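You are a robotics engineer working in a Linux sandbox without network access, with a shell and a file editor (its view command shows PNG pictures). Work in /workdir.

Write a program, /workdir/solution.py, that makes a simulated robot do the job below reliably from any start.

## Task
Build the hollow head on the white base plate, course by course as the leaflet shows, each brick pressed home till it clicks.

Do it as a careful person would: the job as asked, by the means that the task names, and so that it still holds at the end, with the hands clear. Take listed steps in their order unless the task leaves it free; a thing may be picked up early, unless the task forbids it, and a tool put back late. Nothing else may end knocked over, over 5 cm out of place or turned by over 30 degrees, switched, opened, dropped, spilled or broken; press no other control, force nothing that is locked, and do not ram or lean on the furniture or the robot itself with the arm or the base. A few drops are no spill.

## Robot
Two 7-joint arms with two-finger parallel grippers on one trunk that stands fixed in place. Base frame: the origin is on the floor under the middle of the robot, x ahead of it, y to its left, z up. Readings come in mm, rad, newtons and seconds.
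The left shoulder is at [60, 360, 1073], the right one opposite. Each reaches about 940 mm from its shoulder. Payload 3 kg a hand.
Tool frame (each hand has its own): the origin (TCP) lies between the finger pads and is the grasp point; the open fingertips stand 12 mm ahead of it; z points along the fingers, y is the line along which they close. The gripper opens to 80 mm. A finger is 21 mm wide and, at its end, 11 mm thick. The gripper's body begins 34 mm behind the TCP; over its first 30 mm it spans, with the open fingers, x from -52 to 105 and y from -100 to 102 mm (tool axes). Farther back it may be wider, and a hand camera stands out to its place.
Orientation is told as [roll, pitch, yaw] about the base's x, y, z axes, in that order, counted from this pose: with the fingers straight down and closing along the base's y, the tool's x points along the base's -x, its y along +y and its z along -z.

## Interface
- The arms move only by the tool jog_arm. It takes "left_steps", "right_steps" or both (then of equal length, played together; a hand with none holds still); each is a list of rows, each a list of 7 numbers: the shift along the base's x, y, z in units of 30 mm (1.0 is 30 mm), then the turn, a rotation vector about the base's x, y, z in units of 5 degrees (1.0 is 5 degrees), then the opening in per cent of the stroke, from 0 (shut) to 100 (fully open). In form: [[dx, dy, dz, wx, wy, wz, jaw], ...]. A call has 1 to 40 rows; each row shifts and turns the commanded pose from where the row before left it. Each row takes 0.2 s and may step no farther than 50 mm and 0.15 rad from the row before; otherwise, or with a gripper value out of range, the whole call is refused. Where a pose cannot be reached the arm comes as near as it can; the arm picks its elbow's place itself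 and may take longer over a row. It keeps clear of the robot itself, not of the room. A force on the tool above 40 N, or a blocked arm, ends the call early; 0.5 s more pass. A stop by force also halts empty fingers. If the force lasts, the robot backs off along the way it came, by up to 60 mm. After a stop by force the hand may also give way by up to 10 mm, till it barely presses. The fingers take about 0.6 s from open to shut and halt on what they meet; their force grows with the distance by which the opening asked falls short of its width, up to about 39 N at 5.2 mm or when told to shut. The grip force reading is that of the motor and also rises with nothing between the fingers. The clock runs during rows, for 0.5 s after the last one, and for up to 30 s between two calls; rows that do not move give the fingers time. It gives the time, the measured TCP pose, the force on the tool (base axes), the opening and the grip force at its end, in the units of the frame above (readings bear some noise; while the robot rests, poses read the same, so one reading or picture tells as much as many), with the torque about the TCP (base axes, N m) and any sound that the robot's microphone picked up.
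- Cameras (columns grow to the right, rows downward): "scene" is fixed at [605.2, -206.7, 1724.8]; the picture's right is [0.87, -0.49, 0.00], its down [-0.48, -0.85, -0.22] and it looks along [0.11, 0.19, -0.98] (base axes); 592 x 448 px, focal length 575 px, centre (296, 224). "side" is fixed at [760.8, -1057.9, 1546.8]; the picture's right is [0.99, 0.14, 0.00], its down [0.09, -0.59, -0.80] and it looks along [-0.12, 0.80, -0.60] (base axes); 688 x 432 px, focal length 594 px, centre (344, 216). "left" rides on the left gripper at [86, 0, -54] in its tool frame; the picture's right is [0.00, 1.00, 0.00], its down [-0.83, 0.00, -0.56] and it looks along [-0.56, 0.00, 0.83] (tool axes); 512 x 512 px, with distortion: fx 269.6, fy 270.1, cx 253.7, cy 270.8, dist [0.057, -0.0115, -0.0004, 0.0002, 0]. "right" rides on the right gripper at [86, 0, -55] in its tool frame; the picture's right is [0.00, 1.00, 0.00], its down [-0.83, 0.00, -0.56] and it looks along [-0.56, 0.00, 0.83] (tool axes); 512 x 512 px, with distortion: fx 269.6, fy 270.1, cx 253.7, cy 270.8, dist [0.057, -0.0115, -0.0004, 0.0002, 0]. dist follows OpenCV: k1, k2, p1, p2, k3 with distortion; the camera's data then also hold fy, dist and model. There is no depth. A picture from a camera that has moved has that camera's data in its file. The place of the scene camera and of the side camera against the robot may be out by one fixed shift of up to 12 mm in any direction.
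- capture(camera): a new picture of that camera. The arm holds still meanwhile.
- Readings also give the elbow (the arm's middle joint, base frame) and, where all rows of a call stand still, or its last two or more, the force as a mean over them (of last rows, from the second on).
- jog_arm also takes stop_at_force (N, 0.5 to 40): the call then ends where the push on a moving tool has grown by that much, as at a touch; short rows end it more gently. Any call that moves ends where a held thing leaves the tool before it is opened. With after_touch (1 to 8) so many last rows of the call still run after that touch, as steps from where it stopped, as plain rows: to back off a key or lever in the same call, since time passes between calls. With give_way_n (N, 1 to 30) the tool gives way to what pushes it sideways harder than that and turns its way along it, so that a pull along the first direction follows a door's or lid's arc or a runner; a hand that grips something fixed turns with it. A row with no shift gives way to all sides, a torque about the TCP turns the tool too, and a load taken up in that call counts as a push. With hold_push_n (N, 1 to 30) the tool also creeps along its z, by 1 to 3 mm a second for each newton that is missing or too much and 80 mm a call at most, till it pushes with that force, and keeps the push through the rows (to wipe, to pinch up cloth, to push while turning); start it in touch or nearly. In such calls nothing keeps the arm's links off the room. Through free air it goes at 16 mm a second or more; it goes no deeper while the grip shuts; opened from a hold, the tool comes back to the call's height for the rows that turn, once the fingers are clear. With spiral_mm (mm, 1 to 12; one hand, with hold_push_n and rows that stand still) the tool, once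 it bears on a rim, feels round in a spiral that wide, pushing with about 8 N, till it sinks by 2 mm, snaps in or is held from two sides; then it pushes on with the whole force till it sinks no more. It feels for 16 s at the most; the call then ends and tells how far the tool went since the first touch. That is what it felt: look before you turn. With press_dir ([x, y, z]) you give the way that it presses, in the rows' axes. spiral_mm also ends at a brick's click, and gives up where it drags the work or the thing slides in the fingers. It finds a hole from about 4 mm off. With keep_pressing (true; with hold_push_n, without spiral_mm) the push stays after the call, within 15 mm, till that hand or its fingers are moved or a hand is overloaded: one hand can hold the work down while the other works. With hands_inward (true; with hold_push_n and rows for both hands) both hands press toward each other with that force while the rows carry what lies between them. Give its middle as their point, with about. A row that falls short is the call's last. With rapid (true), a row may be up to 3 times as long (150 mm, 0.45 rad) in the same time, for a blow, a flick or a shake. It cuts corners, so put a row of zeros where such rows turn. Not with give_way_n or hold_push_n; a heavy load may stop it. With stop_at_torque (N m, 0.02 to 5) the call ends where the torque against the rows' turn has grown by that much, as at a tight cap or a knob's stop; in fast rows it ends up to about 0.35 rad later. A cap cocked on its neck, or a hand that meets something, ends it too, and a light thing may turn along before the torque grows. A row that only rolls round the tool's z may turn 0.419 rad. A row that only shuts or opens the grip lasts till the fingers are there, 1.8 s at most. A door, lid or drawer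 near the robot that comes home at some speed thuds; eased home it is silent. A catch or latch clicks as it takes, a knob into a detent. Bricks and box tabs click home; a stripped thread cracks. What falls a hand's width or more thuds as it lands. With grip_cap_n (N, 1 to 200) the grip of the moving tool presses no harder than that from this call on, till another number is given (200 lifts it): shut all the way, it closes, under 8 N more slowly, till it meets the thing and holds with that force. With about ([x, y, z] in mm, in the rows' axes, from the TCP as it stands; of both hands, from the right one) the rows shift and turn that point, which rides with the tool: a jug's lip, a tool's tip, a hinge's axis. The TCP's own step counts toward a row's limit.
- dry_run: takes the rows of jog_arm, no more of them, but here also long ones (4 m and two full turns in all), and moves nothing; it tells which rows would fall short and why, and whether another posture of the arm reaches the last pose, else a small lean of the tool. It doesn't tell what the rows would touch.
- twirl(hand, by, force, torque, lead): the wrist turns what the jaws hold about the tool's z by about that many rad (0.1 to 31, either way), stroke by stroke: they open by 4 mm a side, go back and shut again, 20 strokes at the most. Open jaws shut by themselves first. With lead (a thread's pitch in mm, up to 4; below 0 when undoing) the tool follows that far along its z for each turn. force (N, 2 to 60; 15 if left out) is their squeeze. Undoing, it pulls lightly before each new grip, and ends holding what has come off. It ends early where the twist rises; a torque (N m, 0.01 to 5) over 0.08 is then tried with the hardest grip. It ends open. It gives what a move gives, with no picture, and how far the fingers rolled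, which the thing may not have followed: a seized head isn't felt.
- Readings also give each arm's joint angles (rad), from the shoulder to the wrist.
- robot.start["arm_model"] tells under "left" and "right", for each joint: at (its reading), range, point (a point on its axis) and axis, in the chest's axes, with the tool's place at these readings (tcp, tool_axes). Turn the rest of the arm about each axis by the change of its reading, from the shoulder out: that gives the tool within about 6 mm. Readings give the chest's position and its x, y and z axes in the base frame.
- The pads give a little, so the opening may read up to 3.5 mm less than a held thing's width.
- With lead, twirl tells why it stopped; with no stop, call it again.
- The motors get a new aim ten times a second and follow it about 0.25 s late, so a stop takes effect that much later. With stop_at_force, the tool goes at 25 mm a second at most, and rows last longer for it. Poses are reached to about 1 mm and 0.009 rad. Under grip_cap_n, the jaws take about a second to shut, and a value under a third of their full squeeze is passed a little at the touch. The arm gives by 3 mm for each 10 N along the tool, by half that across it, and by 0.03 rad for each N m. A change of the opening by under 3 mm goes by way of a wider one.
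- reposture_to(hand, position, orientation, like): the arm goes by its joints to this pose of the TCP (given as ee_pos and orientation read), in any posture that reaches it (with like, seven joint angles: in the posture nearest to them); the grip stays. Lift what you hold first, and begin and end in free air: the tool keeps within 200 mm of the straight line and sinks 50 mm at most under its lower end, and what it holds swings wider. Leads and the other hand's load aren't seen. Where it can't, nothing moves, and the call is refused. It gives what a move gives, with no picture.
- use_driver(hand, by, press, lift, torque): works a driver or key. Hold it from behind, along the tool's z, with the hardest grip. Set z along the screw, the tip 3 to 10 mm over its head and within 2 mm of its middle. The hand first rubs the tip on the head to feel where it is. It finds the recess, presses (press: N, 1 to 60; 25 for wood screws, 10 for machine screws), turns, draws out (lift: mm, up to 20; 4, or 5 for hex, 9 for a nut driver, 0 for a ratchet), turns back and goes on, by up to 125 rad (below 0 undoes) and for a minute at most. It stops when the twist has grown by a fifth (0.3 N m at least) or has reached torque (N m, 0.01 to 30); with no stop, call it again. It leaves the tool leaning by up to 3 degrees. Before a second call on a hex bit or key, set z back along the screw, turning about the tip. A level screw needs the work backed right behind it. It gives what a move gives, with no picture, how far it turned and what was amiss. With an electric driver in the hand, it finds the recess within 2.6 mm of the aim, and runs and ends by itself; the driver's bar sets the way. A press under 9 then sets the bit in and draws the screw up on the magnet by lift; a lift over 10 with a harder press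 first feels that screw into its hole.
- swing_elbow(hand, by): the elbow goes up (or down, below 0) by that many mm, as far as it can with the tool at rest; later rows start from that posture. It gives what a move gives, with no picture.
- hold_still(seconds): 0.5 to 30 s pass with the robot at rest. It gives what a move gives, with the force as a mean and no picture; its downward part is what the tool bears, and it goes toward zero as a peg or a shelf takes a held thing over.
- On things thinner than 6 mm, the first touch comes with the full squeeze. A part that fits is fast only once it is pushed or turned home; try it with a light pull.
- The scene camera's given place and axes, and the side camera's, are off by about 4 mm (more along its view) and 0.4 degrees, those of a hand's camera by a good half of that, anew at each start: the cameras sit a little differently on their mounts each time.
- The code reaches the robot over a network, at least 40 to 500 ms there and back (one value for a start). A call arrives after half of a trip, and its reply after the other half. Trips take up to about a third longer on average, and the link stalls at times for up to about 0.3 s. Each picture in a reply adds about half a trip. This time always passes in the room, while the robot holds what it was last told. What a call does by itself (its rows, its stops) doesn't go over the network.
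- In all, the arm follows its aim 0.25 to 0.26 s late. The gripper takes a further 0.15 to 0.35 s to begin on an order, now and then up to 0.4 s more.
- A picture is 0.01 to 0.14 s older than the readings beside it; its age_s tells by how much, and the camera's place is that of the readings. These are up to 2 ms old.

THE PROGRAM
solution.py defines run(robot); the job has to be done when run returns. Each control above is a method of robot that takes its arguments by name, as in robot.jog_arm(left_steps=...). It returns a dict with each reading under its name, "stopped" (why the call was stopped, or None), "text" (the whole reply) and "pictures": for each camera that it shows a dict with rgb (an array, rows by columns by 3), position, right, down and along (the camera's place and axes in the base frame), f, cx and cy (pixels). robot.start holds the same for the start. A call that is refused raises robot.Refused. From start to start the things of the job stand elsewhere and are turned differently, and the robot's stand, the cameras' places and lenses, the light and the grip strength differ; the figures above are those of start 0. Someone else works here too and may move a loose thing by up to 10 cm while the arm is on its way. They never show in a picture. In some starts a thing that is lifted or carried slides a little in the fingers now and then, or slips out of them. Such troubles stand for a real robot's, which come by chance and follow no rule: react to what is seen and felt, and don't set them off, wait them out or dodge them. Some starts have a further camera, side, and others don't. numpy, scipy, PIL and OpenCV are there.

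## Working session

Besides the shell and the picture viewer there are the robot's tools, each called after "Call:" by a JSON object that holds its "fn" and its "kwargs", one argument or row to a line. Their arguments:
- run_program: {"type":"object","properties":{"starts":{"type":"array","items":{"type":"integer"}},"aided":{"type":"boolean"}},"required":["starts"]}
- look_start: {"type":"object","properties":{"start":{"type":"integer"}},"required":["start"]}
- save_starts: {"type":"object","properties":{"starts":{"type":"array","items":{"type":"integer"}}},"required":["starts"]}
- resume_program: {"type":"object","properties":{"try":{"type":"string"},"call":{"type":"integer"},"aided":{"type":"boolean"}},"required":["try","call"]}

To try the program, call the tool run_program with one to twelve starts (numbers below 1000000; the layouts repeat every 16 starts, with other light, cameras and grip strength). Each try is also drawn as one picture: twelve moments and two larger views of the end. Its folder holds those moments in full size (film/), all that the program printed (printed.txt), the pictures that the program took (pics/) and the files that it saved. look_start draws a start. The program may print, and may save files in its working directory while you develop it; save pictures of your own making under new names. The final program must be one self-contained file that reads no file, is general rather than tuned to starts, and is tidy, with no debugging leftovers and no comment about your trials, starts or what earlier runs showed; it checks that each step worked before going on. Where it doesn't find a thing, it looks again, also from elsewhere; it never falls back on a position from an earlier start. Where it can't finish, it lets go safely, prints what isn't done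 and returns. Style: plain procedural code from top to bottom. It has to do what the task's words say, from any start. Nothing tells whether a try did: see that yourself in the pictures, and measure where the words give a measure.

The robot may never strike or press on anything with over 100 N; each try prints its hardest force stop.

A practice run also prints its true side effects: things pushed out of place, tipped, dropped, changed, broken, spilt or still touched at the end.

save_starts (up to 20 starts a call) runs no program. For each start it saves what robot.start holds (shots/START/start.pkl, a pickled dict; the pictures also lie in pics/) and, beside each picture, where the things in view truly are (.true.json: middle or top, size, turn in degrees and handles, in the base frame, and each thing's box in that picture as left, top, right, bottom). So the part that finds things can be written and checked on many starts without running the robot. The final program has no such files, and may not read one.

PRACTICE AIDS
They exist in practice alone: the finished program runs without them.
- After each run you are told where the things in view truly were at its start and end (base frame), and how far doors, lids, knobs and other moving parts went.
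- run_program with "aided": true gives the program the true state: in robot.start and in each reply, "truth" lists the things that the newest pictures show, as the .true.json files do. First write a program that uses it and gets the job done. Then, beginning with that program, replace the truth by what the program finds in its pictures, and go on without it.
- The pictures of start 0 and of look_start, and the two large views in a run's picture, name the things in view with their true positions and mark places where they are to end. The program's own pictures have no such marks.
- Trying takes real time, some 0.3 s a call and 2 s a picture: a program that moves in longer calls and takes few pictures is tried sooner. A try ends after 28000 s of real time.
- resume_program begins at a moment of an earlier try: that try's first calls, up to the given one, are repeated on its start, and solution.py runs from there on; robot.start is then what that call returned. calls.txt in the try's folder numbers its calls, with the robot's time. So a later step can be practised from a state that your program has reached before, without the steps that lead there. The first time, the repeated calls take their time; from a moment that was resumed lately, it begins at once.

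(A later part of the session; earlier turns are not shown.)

View /workdir/view/all_side0.png

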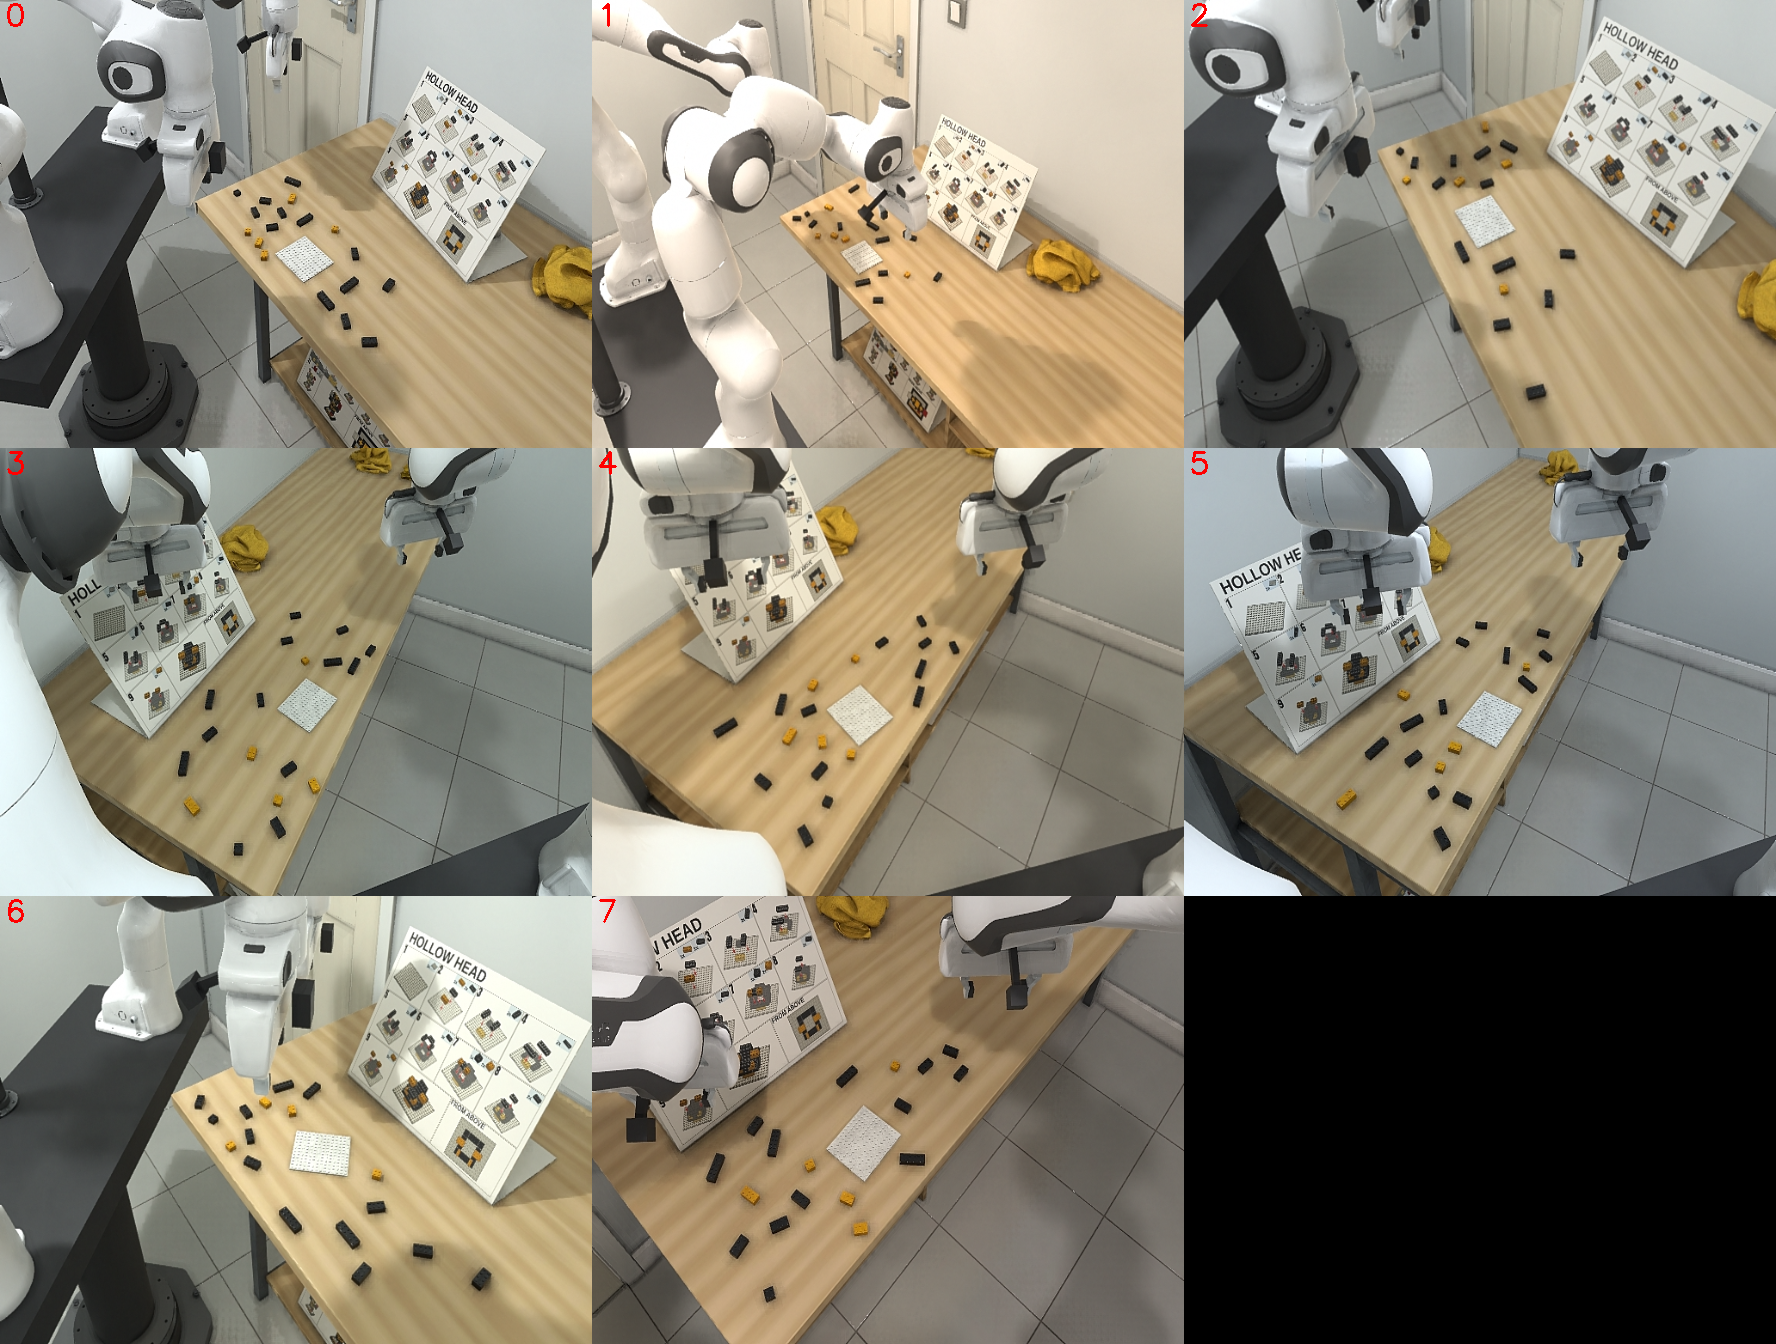

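View /workdir/runs/002_start8/pics/000_scene.png

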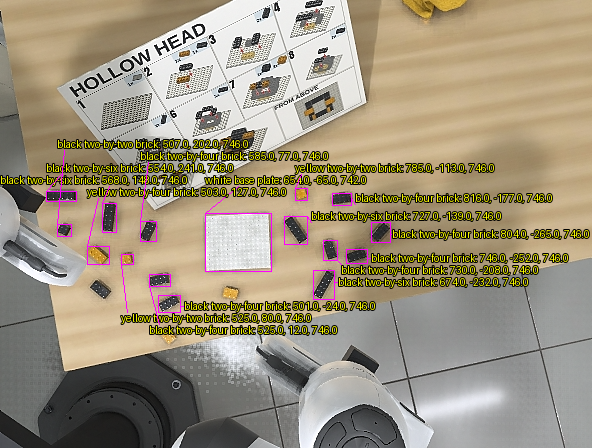

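```bash
cd /workdir; python3 -c "
import cv2
for s,c in [(4,'scene'),(6,'side'),(6,'scene')]:
    im=cv2.imread(f'shots/{s}/pics/000_{c}.png')
    cv2.imwrite(f'view/s{s}_{c}.png',cv2.resize(im,None,fx=2,fy=2,interpolation=cv2.INTER_CUBIC))
"; cat shots/6/pics/000_s{cene,ide}.json
```

```text
{"position": [706.8, -255.1, 1716.9], "right": [0.5778, 0.8162, 0.0], "down": [0.7986, -0.5653, -0.2066], "along": [-0.1686, 0.1193, -0.9784], "f": 519.5, "cx": 296.0, "cy": 224.0, "age_s": 0.1}{"position": [632.5, -772.0, 1415.9], "right": [0.9875, 0.1579, 0.0], "down": [0.0977, -0.611, -0.7856], "along": [-0.124, 0.7757, -0.6188], "f": 593.5, "cx": 344.0, "cy": 216.0, "age_s": 0.098}
```

View /workdir/view/s6_side.png

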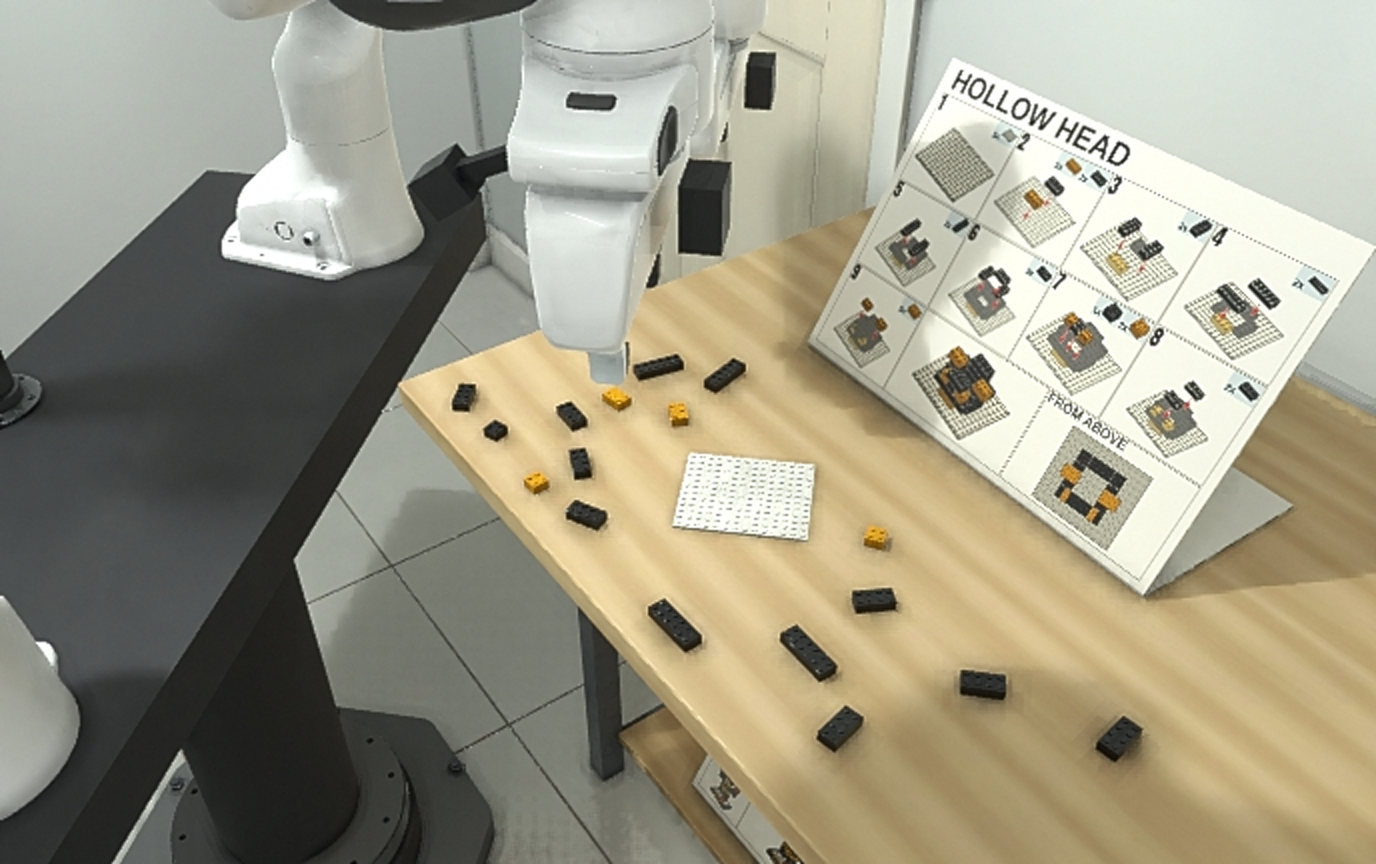

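View /workdir/view/s6_scene.png

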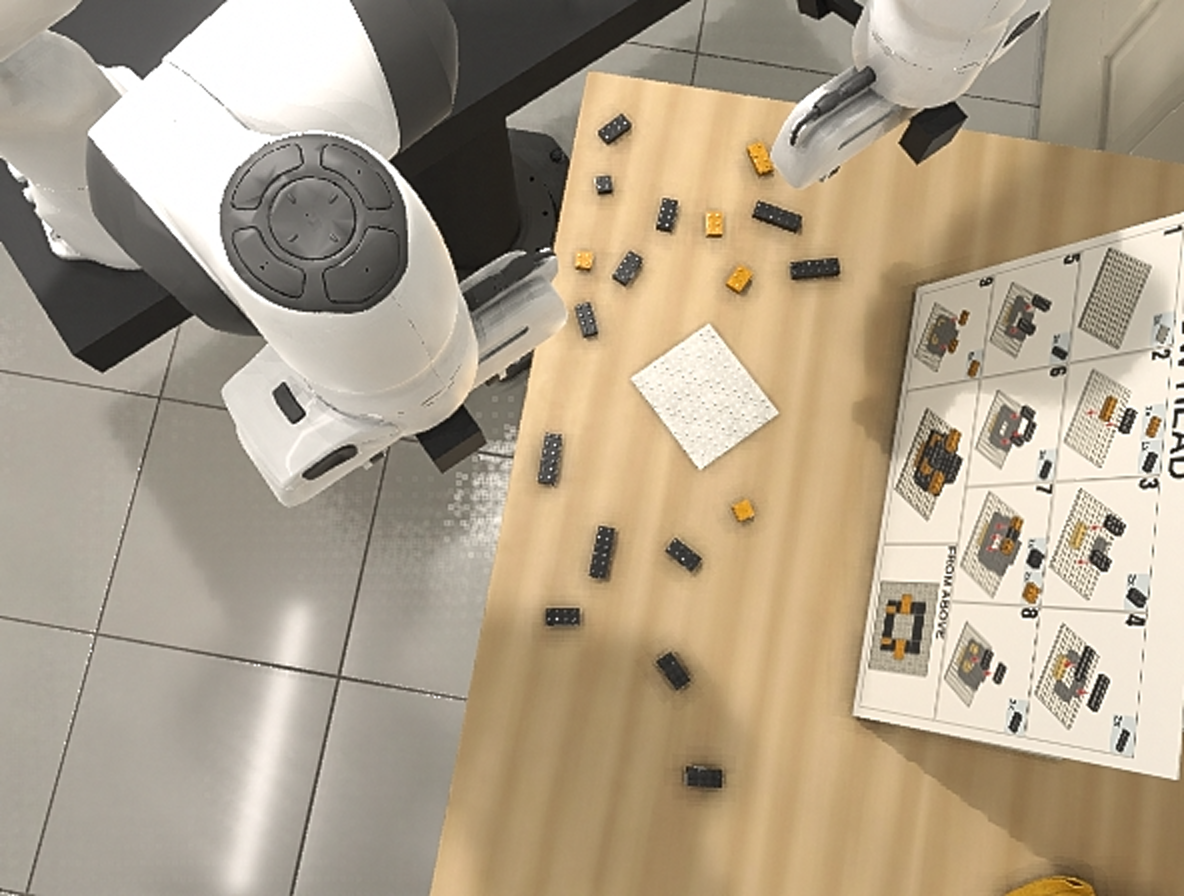

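```bash
cd /workdir; python3 -c "
import json,numpy as np
A=json.load(open('shots/6/pics/000_scene.json'));B=json.load(open('shots/6/pics/000_side.json'))
def ray(c,u,v):
    d=np.array(c['along'])+np.array(c['right'])*(u/2-c['cx'])/c['f']+np.array(c['down'])*(v/2-c['cy'])/c['f']
    return np.array(c['position']),d/np.linalg.norm(d)
def tri(a,b):
    M=np.zeros((3,3));r=np.zeros(3)
    for o,d in (ray(A,*a),ray(B,*b)):
        P=np.eye(3)-np.outer(d,d);M+=P;r+=P@o
    return np.linalg.solve(M,r)
BL=tri((917,287),(809,341));BR=tri((853,716),(1143,595));TR=tri((1177,778),(1378,243))
print(BL,BR,TR,np.linalg.norm(BR-BL),np.linalg.norm(TR-BR),(TR-BR)/np.linalg.norm(TR-BR))
"
```

```text
[595.21550701 211.60690367 760.98498221] [876.3574939  -88.71626538 755.87108247] [ 984.70729898   13.55854412 1013.73958608] 411.41338654787353 297.81870672197994 [0.36381128 0.34341298 0.86585731]
```

```bash
cd /workdir; cat > solution.py <<'EOF'
import numpy as np, pickle
from scipy.spatial.transform import Rotation as Rot
R0=np.diag([-1.,1,-1])
def pose(r,h):
    return np.array(r[h+'_ee_pos'],float), Rot.from_euler('xyz',r[h+'_orientation']).as_matrix()@R0
def run(robot):
    st={'r':robot.start}
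    def move(h,p,R,jaw=100):
        p0,Ra=pose(st['r'],h)
        w=Rot.from_matrix(R@Ra.T).as_rotvec(); d=p-p0
        n=int(max(np.linalg.norm(d)/35,np.linalg.norm(w)/0.12))+1
        rows=[list(d/n/30)+list(np.degrees(w)/n/5)+[jaw]]*n+[[0]*6+[jaw]]*2
        r=robot.jog_arm(**{h+'_steps':[[float(x) for x in q] for q in rows]})
        st['r']=r
        print(h,p.round(),r[h+'_ee_pos'],r['stopped'],r['t'],list(r['pictures']) if 'pictures' in r else None)
        return r
    r=move('left',np.array([350.,480,1100]),R0)
    print(r['text'])
    BL=np.array([595.,212,752]);u=np.array([0.683,-0.73,0]);v=np.array([.364,.343,.866]);n=np.cross(u,v)
    R=Rot.from_euler('xyz',[0,-np.radians(40),np.radians(43)]).as_matrix()@R0
    cam=R@np.array([86,0,-54.])
    out=[]
    move('right',BL+u*300+v*200+n*260-cam,R)
    out.append(robot.capture(camera='right')['pictures']['right'])
    for j,b in enumerate([210,130,50]):
        cols=[365,262,158,55]
        for a in (cols if j%2==0 else cols[::-1]):
            c=BL+u*a+v*b+n*112
            r=move('right',c-cam,R)
            r=robot.capture(camera='right')
            out.append(r['pictures']['right'])
    print(r['text'])
    pickle.dump(out,open('scan.pkl','wb'))
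    move('right',BL+u*300+v*200+n*260-cam,R)
EOF
```

```text
(no output)
```

Call:
{"fn": "run_program", "kwargs": {
  "starts": [6]
}}

```text
start 6: the program ran to its end; ended at 30 s after 28 calls; force stops 0; side effects: none; picture: runs/003_start6/film.png
truly, at the start (base frame, mm): white base plate middle [552.0, -12.0, 742.0], turned 1.0 degrees; black two-by-four brick middle [647.0, -246.0, 746.0], turned 56.0 degrees; yellow two-by-four brick middle [385.0, 182.0, 746.0], turned 166.0 degrees; black two-by-four brick middle [745.0, -191.0, 746.0], turned -1.0 degrees; black two-by-four brick middle [837.0, -224.0, 746.0], turned -129.0 degrees; black two-by-six brick middle [511.0, 155.0, 746.0], turned -119.0 degrees; black two-by-six brick middle [619.0, -182.0, 746.0], turned -47.0 degrees; black two-by-six brick middle [445.0, 158.0, 746.0], turned 33.0 degrees; black two-by-six brick middle [517.0, -171.0, 746.0], turned -44.0 degrees; black two-by-four brick middle [665.0, -121.0, 746.0], turned 16.0 degrees; black two-by-four brick middle [403.0, 3.0, 746.0], turned 112.0 degrees; black two-by-four brick middle [424.0, -62.0, 746.0], turned -20.0 degrees; yellow two-by-two brick middle [372.0, -29.0, 746.0], turned -41.0 degrees; black two-by-two brick middle [316.0, 36.0, 746.0], turned 154.0 degrees; yellow two-by-two brick middle [664.0, -50.0, 746.0], turned -11.0 degrees; black two-by-four brick middle [380.0, 68.0, 746.0], turned -49.0 degrees
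truly, at the end (base frame, mm): white base plate middle [552.0, -12.0, 742.0], turned 1.0 degrees; black two-by-four brick middle [647.0, -246.0, 746.0], turned 56.0 degrees; yellow two-by-four brick middle [385.0, 182.0, 746.0], turned 166.0 degrees; black two-by-four brick middle [745.0, -191.0, 746.0], turned -1.0 degrees; black two-by-four brick middle [837.0, -224.0, 746.0], turned -129.0 degrees; black two-by-six brick middle [511.0, 155.0, 746.0], turned -119.0 degrees; black two-by-six brick middle [619.0, -182.0, 746.0], turned -47.0 degrees; black two-by-six brick middle [445.0, 158.0, 746.0], turned 33.0 degrees; black two-by-six brick middle [517.0, -171.0, 746.0], turned -44.0 degrees; black two-by-four brick middle [665.0, -121.0, 746.0], turned 16.0 degrees; black two-by-four brick middle [403.0, 3.0, 746.0], turned 112.0 degrees; black two-by-four brick middle [424.0, -62.0, 746.0], turned -20.0 degrees; yellow two-by-two brick middle [372.0, -29.0, 746.0], turned -41.0 degrees; black two-by-two brick middle [316.0, 36.0, 746.0], turned 154.0 degrees; yellow two-by-two brick middle [664.0, -50.0, 746.0], turned -11.0 degrees; black two-by-four brick middle [380.0, 68.0, 746.0], turned -49.0 degrees
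left [ 350.  480. 1100.] [349.4, 479.3, 1100.9] None 3.2 []
t: 3.2
left_ee_pos: [349.4, 479.3, 1100.9]
left_orientation: [0.0, 0.0, 0.0]
left_ft_force: [-0.7, 0.2, 0.4]
left_mean force: [-0.26, 0.67, 0.41]
left_ft_torque: [0.02, 0.01, 0.03]
left_opening: 79.9
left_grip_force: 0.0
left_joint angles: [-0.051, -0.819, -0.286, 2.681, -0.218, 1.265, -0.183]
left_elbow: [-119.2, 371.8, 1344.6]
right_ee_pos: [506.6, -244.1, 1072.9]
right_orientation: [0.0, 0.0, 0.0]
right_ft_force: [-0.2, -0.7, 0.3]
right_mean force: [-0.18, 0.11, 0.05]
right_ft_torque: [0.0, -0.03, 0.03]
right_opening: 80.0
right_grip_force: 0.1
right_joint angles: [0.119, -0.26, 0.127, 2.349, 0.038, 1.051, 0.223]
right_elbow: [56.5, -349.4, 1399.8]
left joints allow a turn about the tool's z of: [4.189, -3.491]
chest position: [-0.2, -0.1, 1073.0]
chest axes: [[1.0, 0.0001, 0.0], [-0.0001, 1.0, 0.0], [0.0, 0.0, 1.0]]
right [ 782.  -24. 1069.] [781.2, -25.9, 1069.1] None 6.4 []
right [ 923.   20. 1004.] [892.7, 10.9, 1017.5] None 8.3 []
right [ 853.   95. 1004.] [852.7, 95.9, 1004.8] None 10.0 []
right [ 782.  171. 1004.] [781.3, 171.5, 1004.9] None 11.7 []
right [ 712.  246. 1004.] [713.3, 246.1, 1003.1] None 13.5 []
right [683. 219. 934.] [682.7, 218.2, 934.1] None 15.2 []
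right [753. 144. 934.] [753.7, 142.0, 933.9] None 16.9 []
right [824.  68. 934.] [824.0, 66.8, 934.2] None 18.6 []
right [894.  -8. 934.] [894.0, -5.4, 934.8] None 20.3 []
right [865. -35. 865.] [867.1, -34.8, 866.3] None 22.0 []
right [795.  40. 865.] [795.5, 40.5, 864.3] None 23.8 []
right [724. 116. 865.] [722.4, 115.0, 866.9] None 25.4 []
right [654. 191. 865.] [653.8, 192.3, 862.0] None 27.2 []
taken
right [ 782.  -24. 1069.] [782.5, -23.8, 1070.1] None 30.3 []
```

```bash
cd /workdir; ls runs/003_start6 runs/003_start6/pics; cat runs/003_start6/calls.txt | head -8
```

```text
runs/003_start6:
calls.txt
film
film.png
pics
printed.txt
scan.pkl
solution.py

runs/003_start6/pics:
000_left.json
000_left.png
000_right.json
000_right.png
000_scene.json
000_scene.png
000_side.json
000_side.png
004_right.json
004_right.png
006_right.json
006_right.png
008_right.json
008_right.png
011_right.json
011_right.png
013_right.json
013_right.png
015_right.json
015_right.png
018_right.json
018_right.png
020_right.json
020_right.png
022_right.json
022_right.png
025_right.json
025_right.png
027_right.json
027_right.png
029_right.json
029_right.png
032_right.json
032_right.png
1 3.2 s jog_arm
2 6.4 s jog_arm
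3 6.5 s capture
4 8.3 s jog_arm
5 8.4 s capture
6 10.0 s jog_arm
7 10.1 s capture
8 11.7 s jog_arm
```

View /workdir/runs/003_start6/film.png

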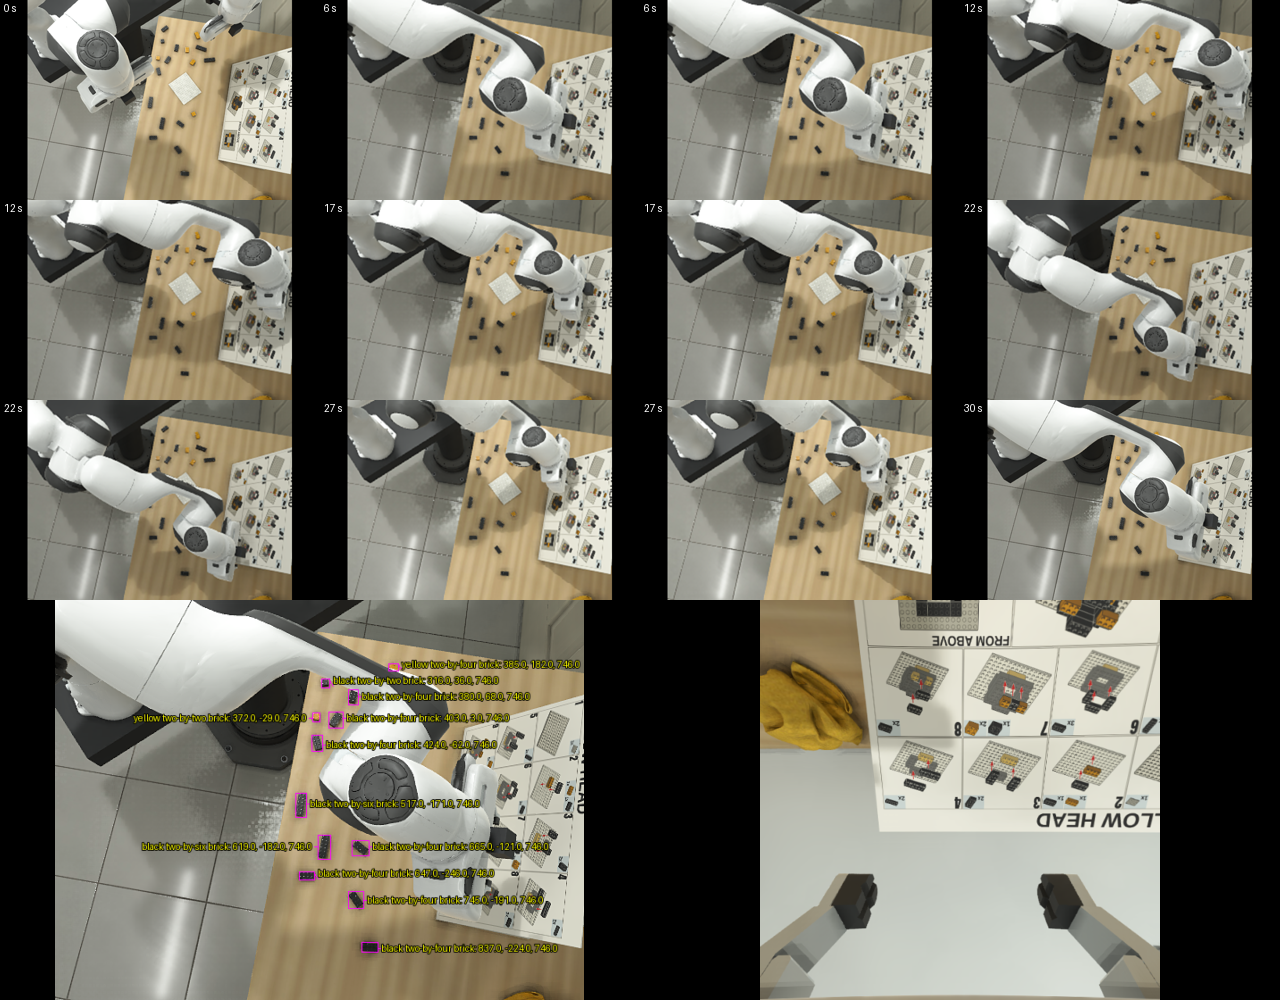

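```bash
cd /workdir; mkdir -p dev; cat > dev/rect_leaf.py <<'EOF'
import pickle,numpy as np,cv2
out=pickle.load(open('runs/003_start6/scan.pkl','rb'))
def proj(c,P):
    d=P-c['position']
    z=d@c['along'];x=d@c['right']/z;y=d@c['down']/z
    k1,k2,p1,p2,k3=c['dist'];r2=x*x+y*y
    g=1+k1*r2+k2*r2*r2
    return c['cx']+c['f']*(x*g+2*p1*x*y+p2*(r2+2*x*x)),c['cy']+c['fy']*(y*g+p1*(r2+2*y*y)+2*p2*x*y)
BL=np.array([595.,212,752]);u=np.array([0.683,-0.73,0]);v=np.array([.364,.343,.866]);n=np.cross(u,v)
i=1
for j,b in enumerate([210,130,50]):
    cols=[365,262,158,55]
    for a in (cols if j%2==0 else cols[::-1]):
        A,B=np.meshgrid(np.arange(-65,65,0.125),np.arange(60,-50,-0.125))
        P=BL+(a+A)[...,None]*u+(b+B)[...,None]*v
        x,y=proj(out[i],P)
        im=cv2.remap(out[i]['rgb'],x.astype('f'),y.astype('f'),cv2.INTER_LANCZOS4)
        cv2.imwrite(f'view/leaf_{j*4+[55,158,262,365].index(a)+1}.png',im[...,::-1])
        i+=1
EOF
python3 dev/rect_leaf.py
```

```text
(no output)
```

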